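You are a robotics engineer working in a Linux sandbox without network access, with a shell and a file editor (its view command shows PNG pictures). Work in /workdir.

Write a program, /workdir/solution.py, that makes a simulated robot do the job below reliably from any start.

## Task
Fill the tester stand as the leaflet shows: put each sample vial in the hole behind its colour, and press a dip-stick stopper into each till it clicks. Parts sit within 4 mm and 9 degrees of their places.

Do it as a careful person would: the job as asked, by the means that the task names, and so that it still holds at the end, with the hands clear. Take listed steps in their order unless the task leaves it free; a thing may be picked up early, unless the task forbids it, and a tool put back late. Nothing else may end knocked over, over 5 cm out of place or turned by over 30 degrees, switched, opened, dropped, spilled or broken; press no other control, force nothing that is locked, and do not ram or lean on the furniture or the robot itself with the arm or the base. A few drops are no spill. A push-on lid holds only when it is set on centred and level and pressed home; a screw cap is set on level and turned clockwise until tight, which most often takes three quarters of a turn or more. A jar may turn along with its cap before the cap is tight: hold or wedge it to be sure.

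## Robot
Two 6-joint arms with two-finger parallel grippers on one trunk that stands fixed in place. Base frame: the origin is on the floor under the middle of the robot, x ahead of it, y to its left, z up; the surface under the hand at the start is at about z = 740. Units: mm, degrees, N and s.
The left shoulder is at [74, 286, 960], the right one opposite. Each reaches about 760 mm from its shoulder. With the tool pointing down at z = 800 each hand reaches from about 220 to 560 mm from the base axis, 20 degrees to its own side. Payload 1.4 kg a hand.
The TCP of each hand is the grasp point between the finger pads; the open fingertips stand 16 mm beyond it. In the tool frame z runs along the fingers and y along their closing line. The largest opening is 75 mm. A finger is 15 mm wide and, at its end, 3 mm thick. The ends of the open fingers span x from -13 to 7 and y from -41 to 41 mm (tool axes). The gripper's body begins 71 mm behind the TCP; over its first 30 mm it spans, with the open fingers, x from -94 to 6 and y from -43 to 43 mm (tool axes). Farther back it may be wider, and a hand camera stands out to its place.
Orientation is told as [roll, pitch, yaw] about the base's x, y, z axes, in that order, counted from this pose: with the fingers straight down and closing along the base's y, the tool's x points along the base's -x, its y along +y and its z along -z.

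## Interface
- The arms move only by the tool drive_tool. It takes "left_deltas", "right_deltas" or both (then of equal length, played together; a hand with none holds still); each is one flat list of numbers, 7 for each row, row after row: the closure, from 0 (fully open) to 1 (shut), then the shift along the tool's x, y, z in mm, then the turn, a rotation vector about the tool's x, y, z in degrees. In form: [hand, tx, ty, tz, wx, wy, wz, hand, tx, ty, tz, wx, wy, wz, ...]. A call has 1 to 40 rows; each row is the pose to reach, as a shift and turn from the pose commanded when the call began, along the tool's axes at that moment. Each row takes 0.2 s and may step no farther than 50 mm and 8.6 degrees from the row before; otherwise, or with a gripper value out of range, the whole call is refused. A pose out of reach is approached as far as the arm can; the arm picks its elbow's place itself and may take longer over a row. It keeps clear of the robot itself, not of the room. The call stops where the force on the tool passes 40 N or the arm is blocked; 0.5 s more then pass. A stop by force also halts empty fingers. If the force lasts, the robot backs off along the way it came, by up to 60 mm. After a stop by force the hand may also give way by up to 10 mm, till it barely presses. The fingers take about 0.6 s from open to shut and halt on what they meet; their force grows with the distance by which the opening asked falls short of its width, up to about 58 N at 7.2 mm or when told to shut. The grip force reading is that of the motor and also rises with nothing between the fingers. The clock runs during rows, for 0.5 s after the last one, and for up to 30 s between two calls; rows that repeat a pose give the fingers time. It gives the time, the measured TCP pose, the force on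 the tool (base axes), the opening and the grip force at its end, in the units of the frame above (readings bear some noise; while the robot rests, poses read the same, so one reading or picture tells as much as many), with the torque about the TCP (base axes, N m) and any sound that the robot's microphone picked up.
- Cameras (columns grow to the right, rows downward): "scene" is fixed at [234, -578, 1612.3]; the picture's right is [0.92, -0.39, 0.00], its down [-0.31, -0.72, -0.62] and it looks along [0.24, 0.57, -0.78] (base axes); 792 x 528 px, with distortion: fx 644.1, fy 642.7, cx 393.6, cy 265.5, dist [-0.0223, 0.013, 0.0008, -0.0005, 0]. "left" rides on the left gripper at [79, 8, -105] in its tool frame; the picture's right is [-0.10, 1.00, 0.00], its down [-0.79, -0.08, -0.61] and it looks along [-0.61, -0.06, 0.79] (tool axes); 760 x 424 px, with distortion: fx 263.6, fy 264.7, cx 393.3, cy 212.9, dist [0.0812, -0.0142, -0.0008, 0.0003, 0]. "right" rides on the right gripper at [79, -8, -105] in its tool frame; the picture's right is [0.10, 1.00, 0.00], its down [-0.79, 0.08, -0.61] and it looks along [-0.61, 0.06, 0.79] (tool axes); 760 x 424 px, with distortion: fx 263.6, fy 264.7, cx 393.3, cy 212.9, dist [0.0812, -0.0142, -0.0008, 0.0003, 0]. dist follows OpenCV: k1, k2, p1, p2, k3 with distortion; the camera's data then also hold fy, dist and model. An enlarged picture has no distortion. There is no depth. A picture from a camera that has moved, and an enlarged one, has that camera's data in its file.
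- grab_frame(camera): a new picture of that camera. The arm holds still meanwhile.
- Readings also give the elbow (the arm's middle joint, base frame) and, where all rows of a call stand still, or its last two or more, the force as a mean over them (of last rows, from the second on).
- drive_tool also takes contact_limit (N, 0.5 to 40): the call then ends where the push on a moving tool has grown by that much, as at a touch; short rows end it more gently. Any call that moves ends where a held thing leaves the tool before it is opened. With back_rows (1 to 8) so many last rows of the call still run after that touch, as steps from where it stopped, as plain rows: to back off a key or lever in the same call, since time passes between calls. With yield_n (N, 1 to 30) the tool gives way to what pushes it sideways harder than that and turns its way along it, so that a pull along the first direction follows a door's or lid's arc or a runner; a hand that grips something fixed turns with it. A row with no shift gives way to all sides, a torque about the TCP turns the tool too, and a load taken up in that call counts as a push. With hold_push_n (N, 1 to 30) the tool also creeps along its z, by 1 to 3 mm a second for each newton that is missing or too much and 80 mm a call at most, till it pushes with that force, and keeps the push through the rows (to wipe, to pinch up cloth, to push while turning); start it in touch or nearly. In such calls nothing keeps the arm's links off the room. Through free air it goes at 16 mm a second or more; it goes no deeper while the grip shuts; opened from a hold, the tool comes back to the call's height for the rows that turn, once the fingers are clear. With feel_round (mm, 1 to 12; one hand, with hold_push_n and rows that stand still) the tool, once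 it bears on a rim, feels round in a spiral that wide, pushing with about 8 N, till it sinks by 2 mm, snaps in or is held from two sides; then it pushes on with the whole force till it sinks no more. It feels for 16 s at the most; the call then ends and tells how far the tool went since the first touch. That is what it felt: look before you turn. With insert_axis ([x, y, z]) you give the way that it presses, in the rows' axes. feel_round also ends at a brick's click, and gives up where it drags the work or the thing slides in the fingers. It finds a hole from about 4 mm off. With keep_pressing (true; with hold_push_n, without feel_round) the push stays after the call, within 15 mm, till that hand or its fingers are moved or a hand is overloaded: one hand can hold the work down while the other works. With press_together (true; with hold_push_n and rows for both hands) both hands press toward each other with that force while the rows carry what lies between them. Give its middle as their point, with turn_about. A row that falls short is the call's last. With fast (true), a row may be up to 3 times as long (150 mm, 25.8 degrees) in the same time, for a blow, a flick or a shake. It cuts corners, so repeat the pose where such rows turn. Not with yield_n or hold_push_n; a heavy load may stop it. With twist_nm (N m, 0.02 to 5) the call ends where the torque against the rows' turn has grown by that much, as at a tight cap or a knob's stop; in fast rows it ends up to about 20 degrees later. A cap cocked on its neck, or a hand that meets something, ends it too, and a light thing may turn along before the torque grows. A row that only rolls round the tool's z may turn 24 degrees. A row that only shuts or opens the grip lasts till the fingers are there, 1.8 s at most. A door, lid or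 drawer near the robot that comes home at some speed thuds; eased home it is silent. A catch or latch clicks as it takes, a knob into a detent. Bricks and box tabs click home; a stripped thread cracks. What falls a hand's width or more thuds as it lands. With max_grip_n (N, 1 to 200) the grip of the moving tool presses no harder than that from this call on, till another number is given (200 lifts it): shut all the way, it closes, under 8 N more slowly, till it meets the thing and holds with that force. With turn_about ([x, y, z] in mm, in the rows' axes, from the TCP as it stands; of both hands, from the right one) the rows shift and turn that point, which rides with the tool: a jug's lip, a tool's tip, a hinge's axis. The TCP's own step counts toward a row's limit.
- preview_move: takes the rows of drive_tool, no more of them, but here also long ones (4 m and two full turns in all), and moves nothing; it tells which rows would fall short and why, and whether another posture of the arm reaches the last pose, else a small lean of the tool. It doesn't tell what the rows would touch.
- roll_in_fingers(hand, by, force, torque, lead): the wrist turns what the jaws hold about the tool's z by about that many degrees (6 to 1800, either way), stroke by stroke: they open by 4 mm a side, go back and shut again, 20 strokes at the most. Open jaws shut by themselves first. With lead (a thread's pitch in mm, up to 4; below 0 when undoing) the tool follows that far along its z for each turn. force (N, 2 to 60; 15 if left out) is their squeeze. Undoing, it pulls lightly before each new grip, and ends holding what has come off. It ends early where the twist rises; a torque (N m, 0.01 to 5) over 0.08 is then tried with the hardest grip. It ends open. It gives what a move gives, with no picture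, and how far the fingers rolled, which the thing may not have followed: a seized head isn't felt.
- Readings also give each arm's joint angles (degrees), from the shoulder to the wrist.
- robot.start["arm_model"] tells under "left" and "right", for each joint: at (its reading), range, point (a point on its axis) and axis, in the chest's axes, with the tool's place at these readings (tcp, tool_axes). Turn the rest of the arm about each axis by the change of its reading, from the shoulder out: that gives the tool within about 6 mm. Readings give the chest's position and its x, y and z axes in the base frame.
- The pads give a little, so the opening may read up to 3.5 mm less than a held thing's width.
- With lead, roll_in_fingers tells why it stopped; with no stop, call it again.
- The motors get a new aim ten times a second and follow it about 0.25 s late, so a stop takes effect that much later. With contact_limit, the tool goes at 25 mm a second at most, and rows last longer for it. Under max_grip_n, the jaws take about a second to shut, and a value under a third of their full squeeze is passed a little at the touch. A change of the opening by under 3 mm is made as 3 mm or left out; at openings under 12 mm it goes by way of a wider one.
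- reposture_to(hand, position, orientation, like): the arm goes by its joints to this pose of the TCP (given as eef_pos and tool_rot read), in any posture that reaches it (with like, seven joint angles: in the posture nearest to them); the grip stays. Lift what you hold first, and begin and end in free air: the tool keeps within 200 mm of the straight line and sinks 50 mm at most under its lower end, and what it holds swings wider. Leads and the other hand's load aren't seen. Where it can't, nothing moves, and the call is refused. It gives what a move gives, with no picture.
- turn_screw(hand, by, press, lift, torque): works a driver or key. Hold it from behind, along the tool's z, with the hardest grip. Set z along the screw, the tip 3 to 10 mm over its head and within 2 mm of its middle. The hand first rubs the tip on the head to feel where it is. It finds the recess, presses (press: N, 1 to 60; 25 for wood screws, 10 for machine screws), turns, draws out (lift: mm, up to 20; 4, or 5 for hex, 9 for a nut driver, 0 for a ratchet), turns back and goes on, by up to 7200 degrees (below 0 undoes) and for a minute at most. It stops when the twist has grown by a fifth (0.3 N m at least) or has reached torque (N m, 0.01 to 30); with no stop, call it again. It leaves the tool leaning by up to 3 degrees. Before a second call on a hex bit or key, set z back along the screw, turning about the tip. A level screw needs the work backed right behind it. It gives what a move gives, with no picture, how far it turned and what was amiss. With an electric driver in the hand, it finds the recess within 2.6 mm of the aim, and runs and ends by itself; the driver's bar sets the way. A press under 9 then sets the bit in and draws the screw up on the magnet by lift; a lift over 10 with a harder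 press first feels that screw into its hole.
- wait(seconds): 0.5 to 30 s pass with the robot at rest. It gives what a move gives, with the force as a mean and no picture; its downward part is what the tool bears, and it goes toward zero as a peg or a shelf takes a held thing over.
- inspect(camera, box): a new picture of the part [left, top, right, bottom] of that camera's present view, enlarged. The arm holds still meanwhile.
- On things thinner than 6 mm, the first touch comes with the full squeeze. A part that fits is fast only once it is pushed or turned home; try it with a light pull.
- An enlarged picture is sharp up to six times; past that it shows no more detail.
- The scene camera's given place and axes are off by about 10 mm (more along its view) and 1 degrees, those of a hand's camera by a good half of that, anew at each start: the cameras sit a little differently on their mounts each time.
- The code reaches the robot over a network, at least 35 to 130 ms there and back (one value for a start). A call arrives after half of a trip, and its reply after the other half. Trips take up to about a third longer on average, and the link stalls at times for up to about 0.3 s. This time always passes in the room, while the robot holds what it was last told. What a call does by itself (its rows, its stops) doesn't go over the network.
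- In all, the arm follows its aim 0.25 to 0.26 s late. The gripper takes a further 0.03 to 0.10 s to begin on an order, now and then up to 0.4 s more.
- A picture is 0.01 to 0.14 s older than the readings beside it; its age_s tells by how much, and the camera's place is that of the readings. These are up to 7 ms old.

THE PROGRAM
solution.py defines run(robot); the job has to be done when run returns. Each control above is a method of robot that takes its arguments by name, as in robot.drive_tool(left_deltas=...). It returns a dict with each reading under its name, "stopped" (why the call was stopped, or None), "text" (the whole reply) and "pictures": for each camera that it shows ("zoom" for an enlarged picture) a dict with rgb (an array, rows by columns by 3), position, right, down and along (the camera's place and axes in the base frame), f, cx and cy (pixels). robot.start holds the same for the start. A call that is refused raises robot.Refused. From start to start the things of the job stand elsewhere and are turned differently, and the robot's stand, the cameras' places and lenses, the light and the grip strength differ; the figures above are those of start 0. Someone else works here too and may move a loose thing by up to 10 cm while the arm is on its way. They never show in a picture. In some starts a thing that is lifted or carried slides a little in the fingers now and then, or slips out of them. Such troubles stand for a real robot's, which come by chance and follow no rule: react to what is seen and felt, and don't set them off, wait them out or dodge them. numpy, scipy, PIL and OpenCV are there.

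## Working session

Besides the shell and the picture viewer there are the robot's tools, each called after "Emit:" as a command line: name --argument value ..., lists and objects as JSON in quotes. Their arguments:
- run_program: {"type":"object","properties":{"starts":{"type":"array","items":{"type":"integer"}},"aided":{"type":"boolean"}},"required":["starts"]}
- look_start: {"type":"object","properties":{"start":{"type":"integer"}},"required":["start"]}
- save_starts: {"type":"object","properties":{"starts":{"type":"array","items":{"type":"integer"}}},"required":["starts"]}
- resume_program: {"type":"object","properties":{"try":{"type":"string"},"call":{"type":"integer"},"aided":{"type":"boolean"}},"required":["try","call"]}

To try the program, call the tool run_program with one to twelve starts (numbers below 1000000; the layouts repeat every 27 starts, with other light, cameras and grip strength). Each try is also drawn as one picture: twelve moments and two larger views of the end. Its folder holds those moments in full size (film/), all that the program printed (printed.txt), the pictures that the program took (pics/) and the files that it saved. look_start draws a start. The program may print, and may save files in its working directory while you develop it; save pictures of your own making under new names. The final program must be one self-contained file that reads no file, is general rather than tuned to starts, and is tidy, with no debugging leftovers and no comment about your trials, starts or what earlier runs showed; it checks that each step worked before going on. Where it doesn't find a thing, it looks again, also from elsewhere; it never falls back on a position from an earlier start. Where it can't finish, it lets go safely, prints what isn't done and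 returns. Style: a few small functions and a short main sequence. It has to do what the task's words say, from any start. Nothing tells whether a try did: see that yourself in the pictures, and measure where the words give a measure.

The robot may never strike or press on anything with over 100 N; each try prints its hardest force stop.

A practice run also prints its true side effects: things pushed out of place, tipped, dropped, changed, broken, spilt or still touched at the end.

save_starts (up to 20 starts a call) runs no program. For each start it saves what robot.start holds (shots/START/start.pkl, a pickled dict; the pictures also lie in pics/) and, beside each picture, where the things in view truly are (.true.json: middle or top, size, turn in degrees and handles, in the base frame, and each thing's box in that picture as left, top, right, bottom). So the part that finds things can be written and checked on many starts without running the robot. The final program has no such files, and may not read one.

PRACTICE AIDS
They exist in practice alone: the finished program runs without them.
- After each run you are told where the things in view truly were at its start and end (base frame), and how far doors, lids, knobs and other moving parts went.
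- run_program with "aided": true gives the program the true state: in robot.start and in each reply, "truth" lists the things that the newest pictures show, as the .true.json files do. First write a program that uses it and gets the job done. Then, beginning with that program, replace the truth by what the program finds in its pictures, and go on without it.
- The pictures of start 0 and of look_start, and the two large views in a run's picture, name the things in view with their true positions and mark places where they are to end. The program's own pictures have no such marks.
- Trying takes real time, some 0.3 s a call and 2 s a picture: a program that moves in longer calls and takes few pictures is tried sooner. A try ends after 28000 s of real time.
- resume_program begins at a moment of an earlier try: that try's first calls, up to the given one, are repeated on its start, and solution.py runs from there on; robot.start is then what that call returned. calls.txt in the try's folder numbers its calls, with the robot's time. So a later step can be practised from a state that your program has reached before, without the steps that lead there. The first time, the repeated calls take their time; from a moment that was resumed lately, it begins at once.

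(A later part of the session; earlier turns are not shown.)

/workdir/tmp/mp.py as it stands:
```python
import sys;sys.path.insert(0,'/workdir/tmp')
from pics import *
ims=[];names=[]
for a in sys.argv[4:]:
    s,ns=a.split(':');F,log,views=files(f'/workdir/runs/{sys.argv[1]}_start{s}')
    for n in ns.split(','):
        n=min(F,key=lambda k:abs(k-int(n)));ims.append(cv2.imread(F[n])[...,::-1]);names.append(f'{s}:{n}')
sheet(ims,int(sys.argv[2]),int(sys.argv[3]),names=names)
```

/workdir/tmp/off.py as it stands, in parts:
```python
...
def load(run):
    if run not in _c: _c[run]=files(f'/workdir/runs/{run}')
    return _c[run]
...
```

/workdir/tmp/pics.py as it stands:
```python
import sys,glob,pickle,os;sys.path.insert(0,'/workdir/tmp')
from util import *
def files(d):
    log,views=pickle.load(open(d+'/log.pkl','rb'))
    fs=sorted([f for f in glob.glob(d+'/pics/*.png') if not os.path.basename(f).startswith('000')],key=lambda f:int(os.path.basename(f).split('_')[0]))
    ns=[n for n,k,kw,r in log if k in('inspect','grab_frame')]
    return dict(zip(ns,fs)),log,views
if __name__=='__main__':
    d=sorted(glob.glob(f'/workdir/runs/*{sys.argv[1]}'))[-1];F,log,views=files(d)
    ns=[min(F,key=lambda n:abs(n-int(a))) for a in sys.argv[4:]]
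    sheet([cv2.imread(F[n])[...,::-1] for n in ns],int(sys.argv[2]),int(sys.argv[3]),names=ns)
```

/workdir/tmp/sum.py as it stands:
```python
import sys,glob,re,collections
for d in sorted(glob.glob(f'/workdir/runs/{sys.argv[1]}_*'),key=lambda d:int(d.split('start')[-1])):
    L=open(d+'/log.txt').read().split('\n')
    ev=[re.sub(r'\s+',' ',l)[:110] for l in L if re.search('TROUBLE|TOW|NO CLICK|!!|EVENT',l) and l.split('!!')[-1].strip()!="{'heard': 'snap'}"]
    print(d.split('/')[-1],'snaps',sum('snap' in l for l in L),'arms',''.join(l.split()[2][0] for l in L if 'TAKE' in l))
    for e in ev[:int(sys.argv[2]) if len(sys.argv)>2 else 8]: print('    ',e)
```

Emit:
run_program --starts '[29,37,41,1000,20001,300002]' --aided true

```text
start 29: the program ran to its end; ended at 463 s after 429 calls; force stops 0; side effects: none; picture: runs/016_start29/film.png
truly, at the start (base frame, mm): marble tester stand middle [518.0, 64.0, 753.0], turned -27.0 degrees; pink sample vial middle [605.0, 252.0, 768.0], turned -99.0 degrees; green sample vial middle [562.0, 220.0, 768.0], turned -99.0 degrees; yellow sample vial middle [611.0, 290.0, 768.0], turned -99.0 degrees; purple sample vial middle [573.0, 295.0, 768.0], turned -99.0 degrees; orange sample vial middle [599.0, 214.0, 768.0], turned -99.0 degrees; blue sample vial middle [567.0, 258.0, 768.0], turned -99.0 degrees; dip-stick stopper middle [521.0, -64.0, 772.0], turned -106.0 degrees; dip-stick stopper middle [511.0, -101.0, 772.0], turned -106.0 degrees; dip-stick stopper middle [500.0, -137.0, 772.0], turned -106.0 degrees; dip-stick stopper middle [558.0, -75.0, 772.0], turned -106.0 degrees; dip-stick stopper middle [547.0, -112.0, 772.0], turned -106.0 degrees; dip-stick stopper middle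 [536.0, -148.0, 772.0], turned -106.0 degrees; yellow roll-on bottle middle [545.0, -410.0, 773.0], turned -90.0 degrees; purple roll-on bottle middle [545.0, -354.0, 773.0], turned -90.0 degrees; blue roll-on bottle middle [545.0, -298.0, 773.0], turned -90.0 degrees
truly, at the end (base frame, mm): marble tester stand middle [518.0, 64.0, 753.0], turned -27.0 degrees; pink sample vial middle [448.0, 112.0, 771.0], turned -120.0 degrees; green sample vial middle [477.0, 97.0, 771.0], turned -112.0 degrees; yellow sample vial middle [507.0, 81.0, 771.0], turned -138.0 degrees; purple sample vial middle [538.0, 66.0, 771.0], turned -127.0 degrees; orange sample vial middle [568.0, 50.0, 771.0], turned -116.0 degrees; blue sample vial middle [599.0, 35.0, 771.0], turned -122.0 degrees; dip-stick stopper middle [507.0, 81.0, 781.0], turned -95.0 degrees; dip-stick stopper middle [568.0, 50.0, 781.0], turned -97.0 degrees; dip-stick stopper middle [599.0, 35.0, 781.0], turned -98.0 degrees; dip-stick stopper middle [448.0, 112.0, 781.0], turned -78.0 degrees; dip-stick stopper middle [477.0, 97.0, 781.0], turned -83.0 degrees; dip-stick stopper middle [538.0, 66.0, 781.0], turned -87.0 degrees; purple roll-on bottle middle [545.0, -354.0, 773.0], turned -90.0 degrees; yellow roll-on bottle middle [545.0, -410.0, 773.0], turned -90.0 degrees; blue roll-on bottle middle [545.0, -298.0, 773.0], turned -90.0 degrees

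start 37: the program ran to its end; ended at 524 s after 485 calls; force stops 0; side effects: none; picture: runs/016_start37/film.png
truly, at the start (base frame, mm): marble tester stand middle [569.0, 20.0, 753.0], turned -20.0 degrees; pink sample vial middle [452.0, 203.0, 768.0], turned -118.0 degrees; green sample vial middle [400.0, 188.0, 768.0], turned -118.0 degrees; yellow sample vial middle [470.0, 236.0, 768.0], turned -118.0 degrees; purple sample vial middle [436.0, 254.0, 768.0], turned -118.0 degrees; orange sample vial middle [433.0, 169.0, 768.0], turned -118.0 degrees; blue sample vial middle [418.0, 221.0, 768.0], turned -118.0 degrees; dip-stick stopper middle [504.0, -131.0, 772.0], turned -84.0 degrees; dip-stick stopper middle [509.0, -169.0, 772.0], turned -84.0 degrees; dip-stick stopper middle [513.0, -207.0, 772.0], turned -84.0 degrees; dip-stick stopper middle [542.0, -127.0, 772.0], turned -84.0 degrees; dip-stick stopper middle [546.0, -165.0, 772.0], turned -84.0 degrees; dip-stick stopper middle [551.0, -202.0, 772.0], turned -84.0 degrees; yellow roll-on bottle middle [495.0, -410.0, 773.0], turned -90.0 degrees; purple roll-on bottle middle [495.0, -354.0, 773.0], turned -90.0 degrees; blue roll-on bottle middle [495.0, -298.0, 773.0], turned -90.0 degrees
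truly, at the end (base frame, mm): marble tester stand middle [548.0, 11.0, 753.0], turned -20.0 degrees; pink sample vial middle [472.0, 50.0, 771.0], turned -134.0 degrees; green sample vial middle [503.0, 38.0, 771.0], turned -127.0 degrees; yellow sample vial middle [537.0, 27.0, 771.0], turned -138.0 degrees; purple sample vial middle [568.0, 16.0, 771.0], turned -139.0 degrees; orange sample vial middle [600.0, 4.0, 771.0], turned -127.0 degrees; blue sample vial middle [631.0, -8.0, 771.0], turned -150.0 degrees; dip-stick stopper middle [568.0, 16.0, 781.0], turned -73.0 degrees; dip-stick stopper middle [600.0, 4.0, 781.0], turned -71.0 degrees; dip-stick stopper middle [631.0, -8.0, 781.0], turned -69.0 degrees; dip-stick stopper middle [472.0, 50.0, 781.0], turned -64.0 degrees; dip-stick stopper middle [503.0, 38.0, 781.0], turned -63.0 degrees; dip-stick stopper middle [537.0, 27.0, 781.0], turned -60.0 degrees; purple roll-on bottle middle [495.0, -354.0, 773.0], turned -90.0 degrees; yellow roll-on bottle middle [495.0, -410.0, 773.0], turned -90.0 degrees; blue roll-on bottle middle [495.0, -298.0, 773.0], turned -90.0 degrees

start 41: the program ran to its end; ended at 489 s after 430 calls; force stops 0; side effects: none; picture: runs/016_start41/film.png
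truly, at the start (base frame, mm): marble tester stand middle [496.0, 33.0, 753.0], turned -150.0 degrees; pink sample vial middle [515.0, 245.0, 768.0], turned -99.0 degrees; green sample vial middle [471.0, 213.0, 768.0], turned -99.0 degrees; yellow sample vial middle [521.0, 282.0, 768.0], turned -99.0 degrees; purple sample vial middle [483.0, 288.0, 768.0], turned -99.0 degrees; orange sample vial middle [508.0, 207.0, 768.0], turned -99.0 degrees; blue sample vial middle [477.0, 251.0, 768.0], turned -99.0 degrees; dip-stick stopper middle [525.0, -138.0, 772.0], turned -77.0 degrees; dip-stick stopper middle [534.0, -175.0, 772.0], turned -77.0 degrees; dip-stick stopper middle [542.0, -212.0, 772.0], turned -77.0 degrees; dip-stick stopper middle [563.0, -130.0, 772.0], turned -77.0 degrees; dip-stick stopper middle [571.0, -167.0, 772.0], turned -77.0 degrees; dip-stick stopper middle [579.0, -204.0, 772.0], turned -77.0 degrees; yellow roll-on bottle middle [445.0, -410.0, 773.0], turned -90.0 degrees; purple roll-on bottle middle [445.0, -354.0, 773.0], turned -90.0 degrees; blue roll-on bottle middle [445.0, -298.0, 773.0], turned -90.0 degrees
truly, at the end (base frame, mm): marble tester stand middle [496.0, 33.0, 753.0], turned -150.0 degrees; pink sample vial middle [575.0, 68.0, 771.0], turned -118.0 degrees; green sample vial middle [545.0, 51.0, 771.0], turned -115.0 degrees; yellow sample vial middle [515.0, 33.0, 771.0], turned -132.0 degrees; purple sample vial middle [486.0, 17.0, 771.0], turned -134.0 degrees; orange sample vial middle [457.0, 0.0, 771.0], turned -123.0 degrees; blue sample vial middle [427.0, -18.0, 771.0], turned -134.0 degrees; dip-stick stopper middle [515.0, 33.0, 781.0], turned -61.0 degrees; dip-stick stopper middle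 [575.0, 68.0, 781.0], turned -56.0 degrees; dip-stick stopper middle [545.0, 51.0, 781.0], turned -51.0 degrees; dip-stick stopper middle [427.0, -18.0, 781.0], turned -58.0 degrees; dip-stick stopper middle [486.0, 17.0, 781.0], turned -55.0 degrees; dip-stick stopper middle [457.0, 0.0, 781.0], turned -49.0 degrees; purple roll-on bottle middle [445.0, -354.0, 773.0], turned -90.0 degrees; yellow roll-on bottle middle [445.0, -410.0, 773.0], turned -90.0 degrees; blue roll-on bottle middle [445.0, -298.0, 773.0], turned -90.0 degrees

start 1000: the program ran to its end; ended at 470 s after 445 calls; force stops 0; side effects: none; picture: runs/016_start1000/film.png
truly, at the start (base frame, mm): marble tester stand middle [555.0, 32.0, 753.0], turned -75.0 degrees; pink sample vial middle [500.0, 255.0, 768.0], turned -76.0 degrees; green sample vial middle [473.0, 209.0, 768.0], turned -76.0 degrees; yellow sample vial middle [491.0, 292.0, 768.0], turned -76.0 degrees; purple sample vial middle [454.0, 283.0, 768.0], turned -76.0 degrees; orange sample vial middle [509.0, 218.0, 768.0], turned -76.0 degrees; blue sample vial middle [463.0, 246.0, 768.0], turned -76.0 degrees; dip-stick stopper middle [469.0, -135.0, 772.0], turned -86.0 degrees; dip-stick stopper middle [471.0, -172.0, 772.0], turned -86.0 degrees; dip-stick stopper middle [474.0, -210.0, 772.0], turned -86.0 degrees; dip-stick stopper middle [507.0, -132.0, 772.0], turned -86.0 degrees; dip-stick stopper middle [509.0, -170.0, 772.0], turned -86.0 degrees; dip-stick stopper middle [512.0, -208.0, 772.0], turned -86.0 degrees; yellow roll-on bottle middle [495.0, -410.0, 773.0], turned -90.0 degrees; purple roll-on bottle middle [495.0, -354.0, 773.0], turned -90.0 degrees; blue roll-on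 bottle middle [495.0, -298.0, 773.0], turned -90.0 degrees
truly, at the end (base frame, mm): marble tester stand middle [555.0, 32.0, 753.0], turned -75.0 degrees; pink sample vial middle [542.0, 117.0, 771.0], turned -97.0 degrees; green sample vial middle [552.0, 84.0, 771.0], turned -86.0 degrees; yellow sample vial middle [561.0, 51.0, 771.0], turned -102.0 degrees; purple sample vial middle [570.0, 19.0, 771.0], turned -103.0 degrees; orange sample vial middle [579.0, -14.0, 771.0], turned -97.0 degrees; blue sample vial middle [588.0, -47.0, 771.0], turned -105.0 degrees; dip-stick stopper middle [561.0, 51.0, 781.0], turned -73.0 degrees; dip-stick stopper middle [552.0, 84.0, 781.0], turned -66.0 degrees; dip-stick stopper middle [542.0, 117.0, 781.0], turned -58.0 degrees; dip-stick stopper middle [588.0, -47.0, 781.0], turned -82.0 degrees; dip-stick stopper middle [579.0, -14.0, 781.0], turned -74.0 degrees; dip-stick stopper middle [570.0, 19.0, 781.0], turned -66.0 degrees; purple roll-on bottle middle [495.0, -354.0, 773.0], turned -90.0 degrees; yellow roll-on bottle middle [495.0, -410.0, 773.0], turned -90.0 degrees; blue roll-on bottle middle [495.0, -298.0, 773.0], turned -90.0 degrees

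start 20001: the program ran to its end; ended at 467 s after 463 calls; force stops 0; side effects: tester plug is still touched; picture: runs/016_start20001/film.png
truly, at the start (base frame, mm): marble tester stand middle [531.0, 71.0, 753.0], turned 173.0 degrees; pink sample vial middle [537.0, 235.0, 768.0], turned -90.0 degrees; green sample vial middle [499.0, 197.0, 768.0], turned -90.0 degrees; yellow sample vial middle [537.0, 273.0, 768.0], turned -90.0 degrees; purple sample vial middle [499.0, 273.0, 768.0], turned -90.0 degrees; orange sample vial middle [537.0, 197.0, 768.0], turned -90.0 degrees; blue sample vial middle [499.0, 235.0, 768.0], turned -90.0 degrees; dip-stick stopper middle [539.0, -83.0, 772.0], turned -128.0 degrees; dip-stick stopper middle [516.0, -113.0, 772.0], turned -128.0 degrees; dip-stick stopper middle [492.0, -143.0, 772.0], turned -128.0 degrees; dip-stick stopper middle [569.0, -107.0, 772.0], turned -128.0 degrees; dip-stick stopper middle [546.0, -137.0, 772.0], turned -128.0 degrees; dip-stick stopper middle [522.0, -167.0, 772.0], turned -128.0 degrees; yellow roll-on bottle middle [445.0, -410.0, 773.0], turned -90.0 degrees; purple roll-on bottle middle [445.0, -354.0, 773.0], turned -90.0 degrees; blue roll-on bottle middle [445.0, -298.0, 773.0], turned -90.0 degrees
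truly, at the end (base frame, mm): marble tester stand middle [531.0, 71.0, 753.0], turned 173.0 degrees; pink sample vial middle [614.0, 50.0, 771.0], turned -106.0 degrees; green sample vial middle [580.0, 55.0, 771.0], turned -101.0 degrees; yellow sample vial middle [547.0, 59.0, 771.0], turned -115.0 degrees; purple sample vial middle [514.0, 64.0, 771.0], turned -130.0 degrees; orange sample vial middle [478.0, 68.0, 771.0], turned -105.0 degrees; blue sample vial middle [445.0, 71.0, 771.0], turned -112.0 degrees; dip-stick stopper middle [614.0, 50.0, 781.0], turned -113.0 degrees; dip-stick stopper middle [508.0, 62.0, 789.0], turned -114.0 degrees; dip-stick stopper middle [580.0, 55.0, 781.0], turned -114.0 degrees; dip-stick stopper middle [567.0, -108.0, 772.0], turned -127.0 degrees; dip-stick stopper middle [544.0, -138.0, 772.0], turned -128.0 degrees; dip-stick stopper middle [547.0, 59.0, 781.0], turned -108.0 degrees; vial block middle [505.0, 235.0, 748.0], turned -90.0 degrees; stopper block middle [529.0, -126.0, 763.0], turned -128.0 degrees; tester stand leaflet middle [787.0, 6.0, 873.0], turned -92.0 degrees
Not done: the purple stopper
CRASH AssertionError()

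start 300002: the program ran to its end; ended at 459 s after 436 calls; force stops 0; side effects: none; picture: runs/016_start300002/film.png
truly, at the start (base frame, mm): marble tester stand middle [530.0, 18.0, 753.0], turned 52.0 degrees; pink sample vial middle [503.0, 211.0, 768.0], turned -85.0 degrees; green sample vial middle [468.0, 170.0, 768.0], turned -85.0 degrees; yellow sample vial middle [499.0, 249.0, 768.0], turned -85.0 degrees; purple sample vial middle [462.0, 246.0, 768.0], turned -85.0 degrees; orange sample vial middle [506.0, 173.0, 768.0], turned -85.0 degrees; blue sample vial middle [465.0, 208.0, 768.0], turned -85.0 degrees; dip-stick stopper middle [485.0, -167.0, 772.0], turned -77.0 degrees; dip-stick stopper middle [494.0, -204.0, 772.0], turned -77.0 degrees; dip-stick stopper middle [502.0, -241.0, 772.0], turned -77.0 degrees; dip-stick stopper middle [522.0, -159.0, 772.0], turned -77.0 degrees; dip-stick stopper middle [531.0, -196.0, 772.0], turned -77.0 degrees; dip-stick stopper middle [539.0, -233.0, 772.0], turned -77.0 degrees; stopper block middle [512.0, -200.0, 763.0], turned -77.0 degrees; blue roll-on bottle middle [445.0, -348.0, 773.0], turned -90.0 degrees; red roll-on bottle middle [505.0, -348.0, 773.0], turned -90.0 degrees
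truly, at the end (base frame, mm): marble tester stand middle [530.0, 18.0, 753.0], turned 52.0 degrees; pink sample vial middle [470.0, -43.0, 771.0], turned -114.0 degrees; green sample vial middle [491.0, -16.0, 771.0], turned -105.0 degrees; yellow sample vial middle [512.0, 11.0, 771.0], turned -112.0 degrees; purple sample vial middle [533.0, 38.0, 771.0], turned -108.0 degrees; orange sample vial middle [554.0, 66.0, 771.0], turned -94.0 degrees; blue sample vial middle [574.0, 91.0, 771.0], turned -94.0 degrees; dip-stick stopper middle [533.0, 38.0, 781.0], turned -61.0 degrees; dip-stick stopper middle [574.0, 91.0, 781.0], turned -52.0 degrees; dip-stick stopper middle [554.0, 66.0, 781.0], turned -47.0 degrees; dip-stick stopper middle [470.0, -43.0, 781.0], turned -62.0 degrees; dip-stick stopper middle [512.0, 11.0, 781.0], turned -55.0 degrees; dip-stick stopper middle [491.0, -16.0, 781.0], turned -50.0 degrees; blue roll-on bottle middle [445.0, -348.0, 773.0], turned -90.0 degrees; purple roll-on bottle middle [445.0, -404.0, 773.0], turned -90.0 degrees; yellow roll-on bottle middle [445.0, -460.0, 773.0], turned -90.0 degrees
```

```bash
cd /workdir && python3 tmp/sum.py 016 10
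```

```text
016_start29 snaps 6 arms llllllrrrrrr
     [423] EVENT press 25 [ 0.9 -0.9 -0.1] [ 8.1 8.4 -0.9]
     [424] EVENT press 28 [-3.1 -0.9 -4.6] [-5.9 -7. -1.1]
016_start37 snaps 6 arms rlllllrrrrrr
     [31] TOW left 3 [-0.9 -0.3 0. ] 25
     [239] TROUBLE the tester stand was not where it had been
     [282] TROUBLE the tester stand was not where it had been
     [292] TROUBLE the tester stand was not where it had been
016_start41 snaps 6 arms llllllrrrrrr
     [419] EVENT sway [3.4 2.2 6.3] [-2.2 -0.7 5.5]
     [421] EVENT sway [3.7 1.7 5.8] [-5.7 -3.7 3.9]
     [424] EVENT press 25 [-0.3 0. 0.1] [0.1 0. 0.1]
     [425] EVENT press 28 [-2.3 -2.5 -6.3] [-2.3 -2.2 -1.1]
016_start1000 snaps 6 arms llllllrrrrrr
     [245] EVENT sway [3.1 0.5 7.5] [-3.4 -2.8 1.3]
     [247] EVENT sway [3.1 0.9 7.2] [-2.5 -2.6 1.9]
     [247] TROUBLE the stopper did not go in
     [438] EVENT sway [1.3 0.2 0.7] [-5.4 -3. -0.5]
016_start20001 snaps 3 arms lllllllrrr
     [242] EVENT sway [5. 0.1 6.9] [-2.8 1.1 1.2]
     [244] EVENT sway [4.8 0.2 6.9] [-1.3 0.1 0.4]
     [244] TROUBLE the stopper did not go in
     [366] EVENT sway [5.8 3.2 8.3] [-2.6 -1.8 1.5]
     [368] EVENT sway [7.4 4.2 7.5] [-2.6 -0.5 1.6]
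     [368] TROUBLE the stopper did not go in
     [385] EVENT sway [-0.3 1. 7.1] [-3.3 -2.7 2.2]
     [387] EVENT sway [-0.3 1.4 7.1] [-3. -1.7 1.9]
     [387] TROUBLE the stopper did not go in
     [404] EVENT sway [0.1 0. 6.6] [-3.9 -1.6 2.6]
016_start300002 snaps 6 arms llllllrrrrrr
```

```bash
cd /workdir && awk -F'[][]' '$2>=225 && $2<=262' runs/016_start20001/log.txt | cut -c1-220; echo; awk -F'[][]' '$2>=347 && $2<=406' runs/016_start20001/log.txt | grep -v " fit " | cut -c1-220
```

```text
[227]   held 0.48 [ 5.5 -1.7 18.5] moved [-1.5 -1.7  1.2] [-2.2  1.7  1.4] tilt [-1.8  1.7  0. ] [533.4 -95.5 854.4] [([536.0, -85.0, 848.0], 2)] 12.9
[229]   held 0.49 [ 6.8 -0.  16.3] moved [-0.2 -0.  -1. ] [-0.1 -0.   0. ] tilt [-0.4 -0.4  0. ] [544.8  73.  857.9] [([545.0, 77.0, 852.0], 1)] 12.9
[230]   fit left tester stand 0.84 [529.4  67.3 744.7] [0.6 4.1 2.4] [-1.2  0.1  0. ] 173.3 tip [545.   72.9 872.3]
[231]     miss 59 [ 1.  -2.1  0.5] [-0.7 -0.4 -1.8]
[232]   held 0.66 [ 6.   1.8 17.9] moved [-1.   1.8  0.6] [-0.3  0.9  0.1] tilt [ 0.  -0.5  0. ] [613.   43.5 844.8] [([612.0, 49.0, 840.0], 1)] 12.9
[233]   fit left tester stand 0.85 [528.9  62.4 745. ] [-0.2 -1.9  0. ] [-0.1 -0.   0. ] 173.1 tip [611.   42.5 860.1]
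[234]     miss 46 [-2.3 -0.8 -0.9] [ 0.1 -0.4 -1.3]
[235]   held 0.36 [ 5.   2.1 20.1] moved [-2.1  2.1  2.8] [ 2.4  2.9 -1.8] tilt [ 1.7 -4.2  0. ] [611.4  42.9 828.9] [([610.0, 50.0, 825.0], 1)] 12.9
[236]   fit left tester stand 0.87 [528.8  61.1 744.9] [-0.1 -1.  -0. ] [ 0.  -0.1  0. ] 172.9 tip [608.3  42.9 845.4]
[237]     miss 16 [0.4 0.2 3.6] [-0.  -0.4 -2.3]
[238]   held 0.53 [ 6.8 -1.6 18.3] moved [-0.2 -1.6  0.9] [-1.9  4.8  1.5] tilt [-3.8 -3.2  0. ] [610.4  40.4 803.8] [([613.0, 49.0, 800.0], 1)] 12.9
[239]   fit left tester stand 0.89 [528.5  61.5 745.2] [-0.5  0.4  0.4] [ 0.1 -0.2  0. ] 172.9 tip [611.   41.4 819.6]
[240]     in [ 5.  -0.3  6.7] [0.1 0.3 2.1]
[242] EVENT sway [5.  0.1 6.9] [-2.8  1.1  1.2]
[244] EVENT sway [4.8 0.2 6.9] [-1.3  0.1  0.4]
[244] TROUBLE the stopper did not go in
[248]   held 0.77 [ 6.8 -0.1 16.5] moved [-0.2 -0.1 -0.8] [-0.2 -0.   0.1] tilt [-0.3 -0.6  0. ] [545.8  72.3 857. ] [([547.0, 79.0, 851.0], 2)] 12.9
[249]   fit left tester stand 0.83 [528.7  63.1 745.6] [-0.1  1.4  0.6] [-0.5  0.   0. ] 173.2 tip [546.   72.4 871.5]
[250]     miss 59 [ 0.7 -0.3  1.9] [-0.2 -0.2 -2.6]
[251]   held 0.58 [ 6.6  1.8 18.3] moved [-0.4  1.8  0.9] [-0.3  4.4  0.4] tilt [-1.4 -2.6  0. ] [612.7  43.5 846.1] [([613.0, 49.0, 842.0], 1)] 12.9
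[252]   fit left tester stand 0.8 [528.9  60.1 745.3] [ 0.2 -1.7 -0.3] [ 0.1 -0.1  0. ] 173.2 tip [611.4  42.1 861.9]
[253]     miss 46 [1.1 1.1 1.6] [-0.6 -0.3 -2.8]
[254]   held 0.53 [ 6.2  2.5 18.3] moved [-0.8  2.5  1. ] [ 3.2  0.6 -2.2] tilt [ 3.4 -1.8  0. ] [614.6  42.4 832.6] [([614.0, 49.0, 827.0], 2)] 12.9
[255]   fit left tester stand 0.8 [529.4  60.7 745.2] [ 0.3  0.3 -0.1] [ 0.2  0.  -0. ] 173.1 tip [612.6  41.5 848.1]
[256]     miss 16 [0.3 0.5 1.4] [-0.7 -0.4 -3. ]
[257]   held 0.56 [ 6.8 -0.1 16.2] moved [-0.2 -0.1 -1.2] [-0.3 -1.1  0.1] tilt [ 0.   1.3 -0. ] [611.8  41.4 803.7] [([613.0, 49.0, 798.0], 2)] 12.9
[258]   fit left tester stand 0.86 [529.5  61.1 744.9] [ 0.1  0.1 -0.4] [ 0.3 -0.1  0. ] 173.0 tip [611.7  41.5 817.9]
[259]     in [2.1 0.2 1.4] [-0.9 -0.2  1.9]
[261]    !! {'heard': 'snap'}
[261]     press 22 [-0.5  0.5  1.6] [-9.6  4.3 -0.1]
[262]   held 0.54 [ 7.  -2.2 20.5] moved [-0.1 -2.2  3.2] [-1.9 -5.   0.9] tilt [ 0.1  6.3 -0. ] [615.3  38.5 785.6] [([614.0, 48.0, 784.0], 1)] 12.3

[347] grasp [ 6.  -1.8 17.2] [-1.   1.8  1.1]
[348]   held 0.17 [ 6.   2.3 17.2] moved [0.1 2.3 0. ] [ 0.4 -0.9 -0.2] tilt [ 0.2  1.  -0. ] [ 516.  -115.2  768.2] [([515.0, -114.0, 773.0], 2)] 12.9
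[351]   held 0.98 [ 3.6  0.5 21.9] moved [-2.4  0.5  4.7] [-1.5  1.2  0.9] tilt [-0.8 -2.7  0. ] [ 516.1 -116.5  853.9] [([510.0, -115.0, 861.0], 2)] 12.9
[353]   held 1.0 [ 3.7  0.4 21.6] moved [-2.2  0.4  4.4] [-1.5  1.   0.9] tilt [-0.8 -1.6  0. ] [462.3  13.7 861.8] [([457.0, 15.0, 868.0], 2)] 12.9
[355]     miss 59 [ 1.  -1.3  1.8] [-0.7 -0.1 -2.5]
[356]   held 1.0 [ 3.6  0.5 21.8] moved [-2.4  0.5  4.7] [-1.3  1.1  0.8] tilt [-0.8 -1.5  0. ] [513.8  66.2 833.2] [([508.0, 68.0, 839.0], 2)] 12.9
[358]     miss 46 [-1.5  2.2  0.7] [ 0.2 -0.4 -2.5]
[359]   held 1.0 [ 3.6  0.4 21.8] moved [-2.3  0.4  4.6] [-1.3  1.1  0.8] tilt [-0.5 -2.   0. ] [515.6  62.6 821. ] [([508.0, 67.0, 827.0], 2)] 12.9
[361]     miss 16 [ 8.6  4.4 20.8] [-1.1 -1.5 -3.4]
[362]   held 1.0 [ 3.3  0.5 22.7] moved [-2.7  0.5  5.5] [-1.   5.5  0.7] tilt [ 0.7 -3.4  0. ] [523.6  68.8 811. ] [([515.0, 73.0, 818.0], 2)] 12.9
[364]     in [18.4  5.1 34.9] [-1.   0.8  8.7]
[366] EVENT sway [5.8 3.2 8.3] [-2.6 -1.8  1.5]
[368] EVENT sway [7.4 4.2 7.5] [-2.6 -0.5  1.6]
[368] TROUBLE the stopper did not go in
[372]   held 0.87 [ 3.5  0.4 19.7] moved [-2.4  0.4  2.5] [-1.3  7.3  1. ] tilt [ 3.4 -7.4  0. ] [460.   11.9 853.9] [([450.0, 13.0, 859.0], 18)] 12.9
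[374]     miss 59 [-0.8  0.2  1.5] [-0.7 -1.3 -3.5]
[375]   held 0.91 [ 2.2  0.7 23.8] moved [-3.7  0.7  6.7] [-0.7 16.   0.7] tilt [  8.8 -12.6   0. ] [512.4  64.  833. ] [([502.0, 63.0, 841.0], 17)] 12.9
[377]     miss 46 [-0.7  1.4  0.4] [-0.2 -1.3 -3.3]
[378]   held 0.93 [ 2.6  0.6 22. ] moved [-3.4  0.6  4.8] [-1.  10.3  0.9] tilt [ 5.2 -8.7  0. ] [515.3  62.3 821.5] [([503.0, 63.0, 828.0], 17)] 12.9
[380]     miss 16 [-0.1  1.6  2.1] [ 0.1 -1.5 -3.6]
[381]   held 0.91 [ 3.3  0.5 20.6] moved [-2.7  0.5  3.4] [-1.   9.5  0.9] tilt [ 4.6 -8.2  0. ] [516.3  60.6 794.5] [([505.0, 62.0, 800.0], 17)] 12.9
[383]     in [-0.   1.1  7.3] [1.5 1.8 4.6]
[385] EVENT sway [-0.3  1.   7.1] [-3.3 -2.7  2.2]
[387] EVENT sway [-0.3  1.4  7.1] [-3.  -1.7  1.9]
[387] TROUBLE the stopper did not go in
[391]   held 0.89 [ 3.5  0.4 20.1] moved [-2.5  0.4  2.9] [-1.1  9.3  0.9] tilt [ 4.9 -8.9  0. ] [461.5  13.1 856. ] [([451.0, 14.0, 862.0], 19)] 12.9
[393]     miss 59 [-1.7 -2.3 -0.8] [ 0.1 -0.5 -3. ]
[394]   held 0.89 [ 2.4  0.5 21.7] moved [-3.5  0.5  4.6] [-1.1  8.8  0.9] tilt [ 4.4 -7.5  0. ] [513.8  61.8 833.1] [([503.0, 60.0, 839.0], 18)] 12.9
[396]     miss 46 [-1.5 -0.2 -0.7] [ 0.4 -0.1 -2.5]
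[397]   held 0.91 [ 2.6  0.6 22.9] moved [-3.4  0.6  5.7] [-0.7 15.1  0.7] tilt [  8.6 -12.2   0. ] [515.1  60.2 820.3] [([504.0, 61.0, 827.0], 18)] 12.9
[399]     miss 16 [-0.5  1.8  3.8] [ 0.8 -0.5 -3.4]
[400]   held 0.93 [ 3.4  0.4 19.8] moved [-2.5  0.4  2.7] [-1.1  7.9  0.9] tilt [ 3.8 -6.9  0. ] [515.3  60.3 796.4] [([506.0, 60.0, 802.0], 18)] 12.9
[402]     in [ 0.2 -0.4  6.7] [1.  0.3 5. ]
[404] EVENT sway [0.1 0.  6.6] [-3.9 -1.6  2.6]
[406] EVENT sway [ 2.8 -0.4  6.8] [-2.7 -2.9  1.6]
[406] TROUBLE the stopper did not go in
```

```bash
cd /workdir && python3 tmp/mp.py 016 3 500 20001:238,239,248,362,363,372,381,382,391
```

```text
(no output)
```

View /workdir/tmp/a.png

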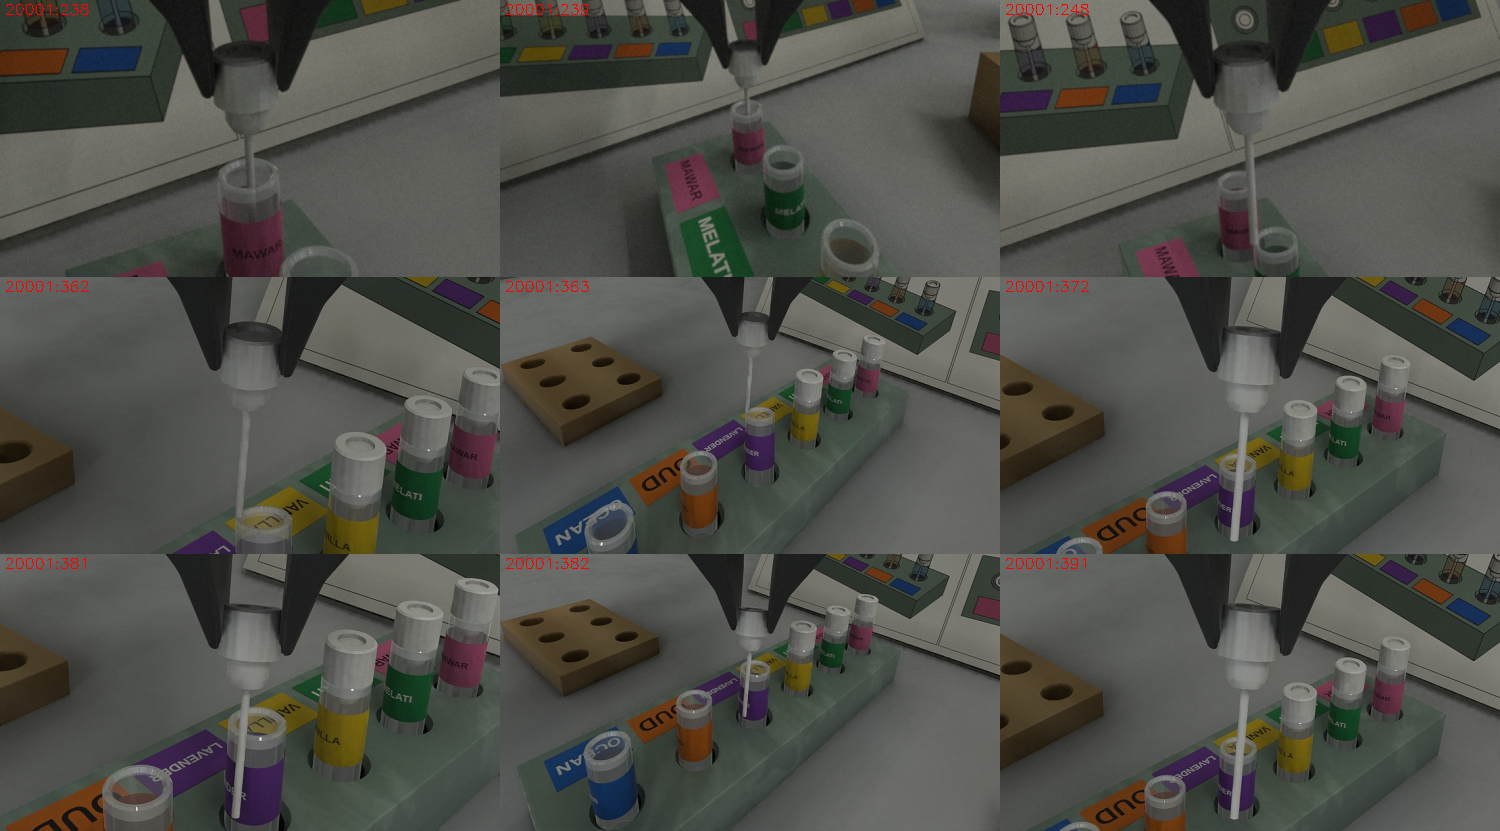

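```bash
cd /workdir && awk -F'[][]' '$2>=335 && $2<=364' runs/016_start20001/log.txt | grep  " fit " | cut -c1-220; python3 - <<'E'
import pickle
L,V=pickle.load(open('/workdir/runs/016_start20001/log.pkl','rb'))
r=L[359][3]
for t in r['truth']: print(t)
E
```

```text
[337]   fit right stopper block 0.93 [ 528.1 -122.9  732.7] [-1.8  6.  -1.9] [-0.2 -1.3  0. ] 57.2 tip [ 445.6 -147.3  874.1]
[339]   fit right stopper block 0.92 [ 533.8 -127.1  735. ] [ 2.2 -3.7  0.5] [-0.1  0.   0. ] 57.4 tip [ 512.6 -117.   817.9]
[341]   fit right stopper block 0.9 [ 533.9 -129.6  735. ] [ 0.1 -2.4  0. ] [-0.  0.  0.] 57.2 tip [ 516.7 -118.9  805. ]
[343]   fit right stopper block 0.9 [ 534.2 -129.7  735.1] [ 0.3 -0.   0.1] [ 0.  0. -0.] 57.2 tip [ 517.4 -118.9  793.1]
[345]   fit right stopper block 0.9 [ 533.9 -129.3  735.1] [-0.2  0.3  0. ] [ 0.  0. -0.] 57.2 tip [ 517.3 -119.1  784.5]
[354]   fit right tester stand 0.87 [529.2  73.5 735.6] [-5.4 10.5 -0.2] [-0.5  0.7  0. ] 177.4 tip [458.9   9.9 879.1]
[357]   fit right tester stand 0.82 [533.1  67.6 736.3] [ 5.8 -4.6  2.1] [ 0.1 -0.1  0. ] 177.6 tip [510.1  62.2 850.7]
[360]   fit right tester stand 0.84 [535.   65.6 736.4] [ 1.5 -2.2 -0. ] [-0.   0.1  0. ] 177.3 tip [512.2  58.8 838.5]
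[363]   fit right tester stand 0.82 [535.9  63.9 735.4] [ 1.  -1.6 -0.9] [ 0.2  0.2 -0. ] 177.2 tip [519.8  64.6 828.8]
{'name': 'marble tester stand', 'centre': [531.0, 71.0, 753.0], 'size': [216.0, 64.0, 26.0], 'yaw': 173.0, 'tilt': 0, 'foot_top_z': [740.0, 766.0]}
{'name': 'pink sample vial', 'centre': [614.0, 49.0, 771.0], 'size': [14.0, 14.0, 46.0], 'yaw': -106.0, 'tilt': 0, 'foot_top_z': [748.0, 794.0]}
{'name': 'green sample vial', 'centre': [580.0, 55.0, 771.0], 'size': [14.0, 14.0, 46.0], 'yaw': -101.0, 'tilt': 0, 'foot_top_z': [748.0, 794.0]}
{'name': 'yellow sample vial', 'centre': [546.0, 59.0, 771.0], 'size': [14.0, 14.0, 46.0], 'yaw': -115.0, 'tilt': 0, 'foot_top_z': [748.0, 794.0]}
{'name': 'purple sample vial', 'centre': [512.0, 63.0, 771.0], 'size': [14.0, 14.0, 46.0], 'yaw': -115.0, 'tilt': 0, 'foot_top_z': [748.0, 794.0]}
{'name': 'orange sample vial', 'centre': [478.0, 67.0, 771.0], 'size': [14.0, 14.0, 46.0], 'yaw': -105.0, 'tilt': 0, 'foot_top_z': [748.0, 794.0]}
{'name': 'blue sample vial', 'centre': [444.0, 71.0, 771.0], 'size': [14.0, 14.0, 46.0], 'yaw': -112.0, 'tilt': 0, 'foot_top_z': [748.0, 794.0]}
{'name': 'dip-stick stopper', 'centre': [614.0, 49.0, 781.0], 'size': [14.0, 14.0, 49.0], 'yaw': -113.0, 'tilt': 0, 'foot_top_z': [756.0, 805.0]}
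{'name': 'dip-stick stopper', 'centre': [508.0, 67.0, 827.0], 'size': [14.0, 14.0, 49.0], 'yaw': -112.0, 'tilt': 2, 'foot_top_z': [802.0, 851.0]}
{'name': 'dip-stick stopper', 'centre': [580.0, 55.0, 781.0], 'size': [14.0, 14.0, 49.0], 'yaw': -114.0, 'tilt': 0, 'foot_top_z': [756.0, 805.0]}
{'name': 'dip-stick stopper', 'centre': [567.0, -108.0, 772.0], 'size': [14.0, 14.0, 49.0], 'yaw': -127.0, 'tilt': 0, 'foot_top_z': [748.0, 797.0]}
{'name': 'dip-stick stopper', 'centre': [544.0, -138.0, 772.0], 'size': [14.0, 14.0, 49.0], 'yaw': -128.0, 'tilt': 0, 'foot_top_z': [748.0, 797.0]}
{'name': 'dip-stick stopper', 'centre': [546.0, 59.0, 781.0], 'size': [14.0, 14.0, 49.0], 'yaw': -108.0, 'tilt': 0, 'foot_top_z': [756.0, 805.0]}
{'name': 'vial block', 'centre': [505.0, 235.0, 748.0], 'size': [110.0, 72.0, 16.0], 'yaw': -90.0, 'tilt': 0, 'foot_top_z': [740.0, 756.0]}
{'name': 'stopper block', 'centre': [529.0, -126.0, 763.0], 'size': [110.0, 72.0, 46.0], 'yaw': -128.0, 'tilt': 0, 'foot_top_z': [740.0, 786.0]}
{'name': 'tester stand leaflet', 'centre': [787.0, 6.0, 873.0], 'size': [420.0, 193.0, 265.0], 'yaw': -92.0, 'tilt': 0, 'foot_top_z': [740.0, 1005.0]}
```

```bash
cd /workdir && cat > tmp/sl.py <<'E'
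import sys,glob,pickle,numpy as np
from numpy.linalg import inv,norm
np.set_printoptions(precision=1, suppress=True, linewidth=200)
for d in sorted(sum((glob.glob(f'/workdir/runs/{r}_*') for r in sys.argv[1:]),[])):
    try: H=pickle.load(open(d+'/held.pkl','rb')); L,V=pickle.load(open(d+'/log.pkl','rb'))
    except Exception: continue
    prev=None;out=[];mx=0
    for n,kind,shade,pose,new,q in H:
        lens=inv(V[n][3])@V[n][2]
        c=new@[0,0,30 if kind=='vial' else 0,1]; s=c[:3]-lens[:3,3]
        a=np.arctan2(s[0],s[2])*140
        if prev and prev[1]==shade and n-prev[0]<6 and q>0.8 and prev[3]>0.8:
            if kind=='vial': mx=max(mx,abs(a-prev[2]))
            if abs(a-prev[2])>0.7: out.append((n,kind,round(a-prev[2],1)))
        prev=(n,shade,a,q)
    print(d.split('/')[-1],round(mx,2),[(n,k,float(v)) for n,k,v in out][:10])
E
python3 tmp/sl.py 015 016
```

```text
015_start10 0.41 []
015_start11 1.04 [(165, 'vial', 1.0)]
015_start13 0.07 []
015_start14 0 []
015_start2 0.06 []
015_start6 0.08 []
016_start1000 0.05 []
016_start20001 0.16 [(375, 'stopper', 1.0), (400, 'stopper', -0.8), (413, 'stopper', 1.0), (438, 'stopper', -0.7), (451, 'stopper', 0.9)]
016_start29 0.64 [(383, 'stopper', -0.8)]
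016_start300002 0.56 []
016_start37 0.12 []
016_start41 0.05 []
```

Emit:
save_starts --starts '[47,74,101]'

```text
shots/47: start.pkl, pics/000_scene.true.json, pics/000_right.true.json, pics/000_left.true.json
shots/74: start.pkl, pics/000_scene.true.json, pics/000_right.true.json, pics/000_left.true.json
shots/101: start.pkl, pics/000_scene.true.json, pics/000_right.true.json, pics/000_left.true.json
```

```bash
cd /workdir && python3 - <<'E'
import json
for s in (20,47,74,101):
    T={}
    for c in ('scene','left','right'):
        J=json.load(open(f'shots/{s}/pics/000_{c}.true.json'))
        J=J if isinstance(J,list) else J.get('things',J)
        for t in J:
            if 'stopper' in t['name'] or 'marble' in t['name']: T[(t['name'][:9],tuple(t['centre']))]=(t.get('tilt'),t.get('yaw'))
    print(s,[(k[0],[int(x) for x in k[1]],v) for k,v in T.items()])
E
grep -E "held" runs/015_start11/log.txt | awk -F'[][]' '$2>=155 && $2<=175' | cut -c1-200
```

```text
20 [('marble te', [530, 13, 753], (0, -109.0)), ('dip-stick', [530, -158, 772], (0, -77.0)), ('dip-stick', [538, -195, 772], (0, -77.0)), ('dip-stick', [534, -256, 772], (11, 33.0)), ('dip-stick', [567, -149, 772], (0, -77.0)), ('dip-stick', [576, -186, 772], (0, -77.0)), ('dip-stick', [584, -224, 772], (0, -77.0))]
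47 [('marble te', [530, 13, 753], (0, -109.0)), ('dip-stick', [530, -158, 772], (0, -77.0)), ('dip-stick', [538, -195, 772], (0, -77.0)), ('dip-stick', [534, -256, 772], (11, 33.0)), ('dip-stick', [567, -149, 772], (0, -77.0)), ('dip-stick', [576, -186, 772], (0, -77.0)), ('dip-stick', [584, -224, 772], (0, -77.0))]
74 [('marble te', [530, 13, 753], (0, -109.0)), ('dip-stick', [530, -158, 772], (0, -77.0)), ('dip-stick', [538, -195, 772], (0, -77.0)), ('dip-stick', [534, -256, 772], (11, 33.0)), ('dip-stick', [567, -149, 772], (0, -77.0)), ('dip-stick', [576, -186, 772], (0, -77.0)), ('dip-stick', [584, -224, 772], (0, -77.0))]
101 [('marble te', [530, 13, 753], (0, -109.0)), ('dip-stick', [530, -158, 772], (0, -77.0)), ('dip-stick', [538, -195, 772], (0, -77.0)), ('dip-stick', [534, -256, 772], (11, 33.0)), ('dip-stick', [567, -149, 772], (0, -77.0)), ('dip-stick', [576, -186, 772], (0, -77.0)), ('dip-stick', [584, -224, 772], (0, -77.0))]
[160]   held 1.0 [18.3  0.1 46.3] moved [-1.2  0.1 -0.1] [ 0.1 -0.8 -0.1] tilt [ 0.1  0.8 -0. ] [542.4 271.2 767.2] [([541.0, 271.0, 768.0], 0)] 12.8
[163]   held 1.0 [18.2  0.1 46.7] moved [-1.2  0.1  0.4] [ 0.1 -0.3 -0. ] tilt [ 0.  -0.6  0. ] [538.3 272.  860.3] [([536.0, 271.0, 861.0], 1)] 12.8
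[165]   held 1.0 [18.6  0.1 48. ] moved [-0.7  0.1  1.3] [ 0.  -0.8 -0. ] tilt [ 0.5  0.2 -0. ] [422.3  53.7 862. ] [([422.0, 57.0, 862.0], 0)] 12.5
[168]   held 1.0 [18.6  0.1 48.2] moved [-1.2  0.1  0.1] [ 0.1 -0.7 -0.1] tilt [ 0.6  0.9 -0. ] [482.9  14.1 827.5] [([481.0, 16.0, 827.0], 1)] 12.5
[171]   held 1.0 [18.6  0.1 48.2] moved [-1.1  0.1 -0. ] [ 0.1 -0.8 -0. ] tilt [ 0.4  0.8 -0. ] [482.8  14.1 809.7] [([481.0, 16.0, 810.0], 1)] 12.5
[174]   held 1.0 [18.6  0.1 48.1] moved [-1.1  0.1 -0.1] [ 0.1 -0.8 -0.1] tilt [ 0.5  0.8 -0. ] [482.4  13.6 799.7] [([482.0, 16.0, 800.0], 1)] 12.5
```

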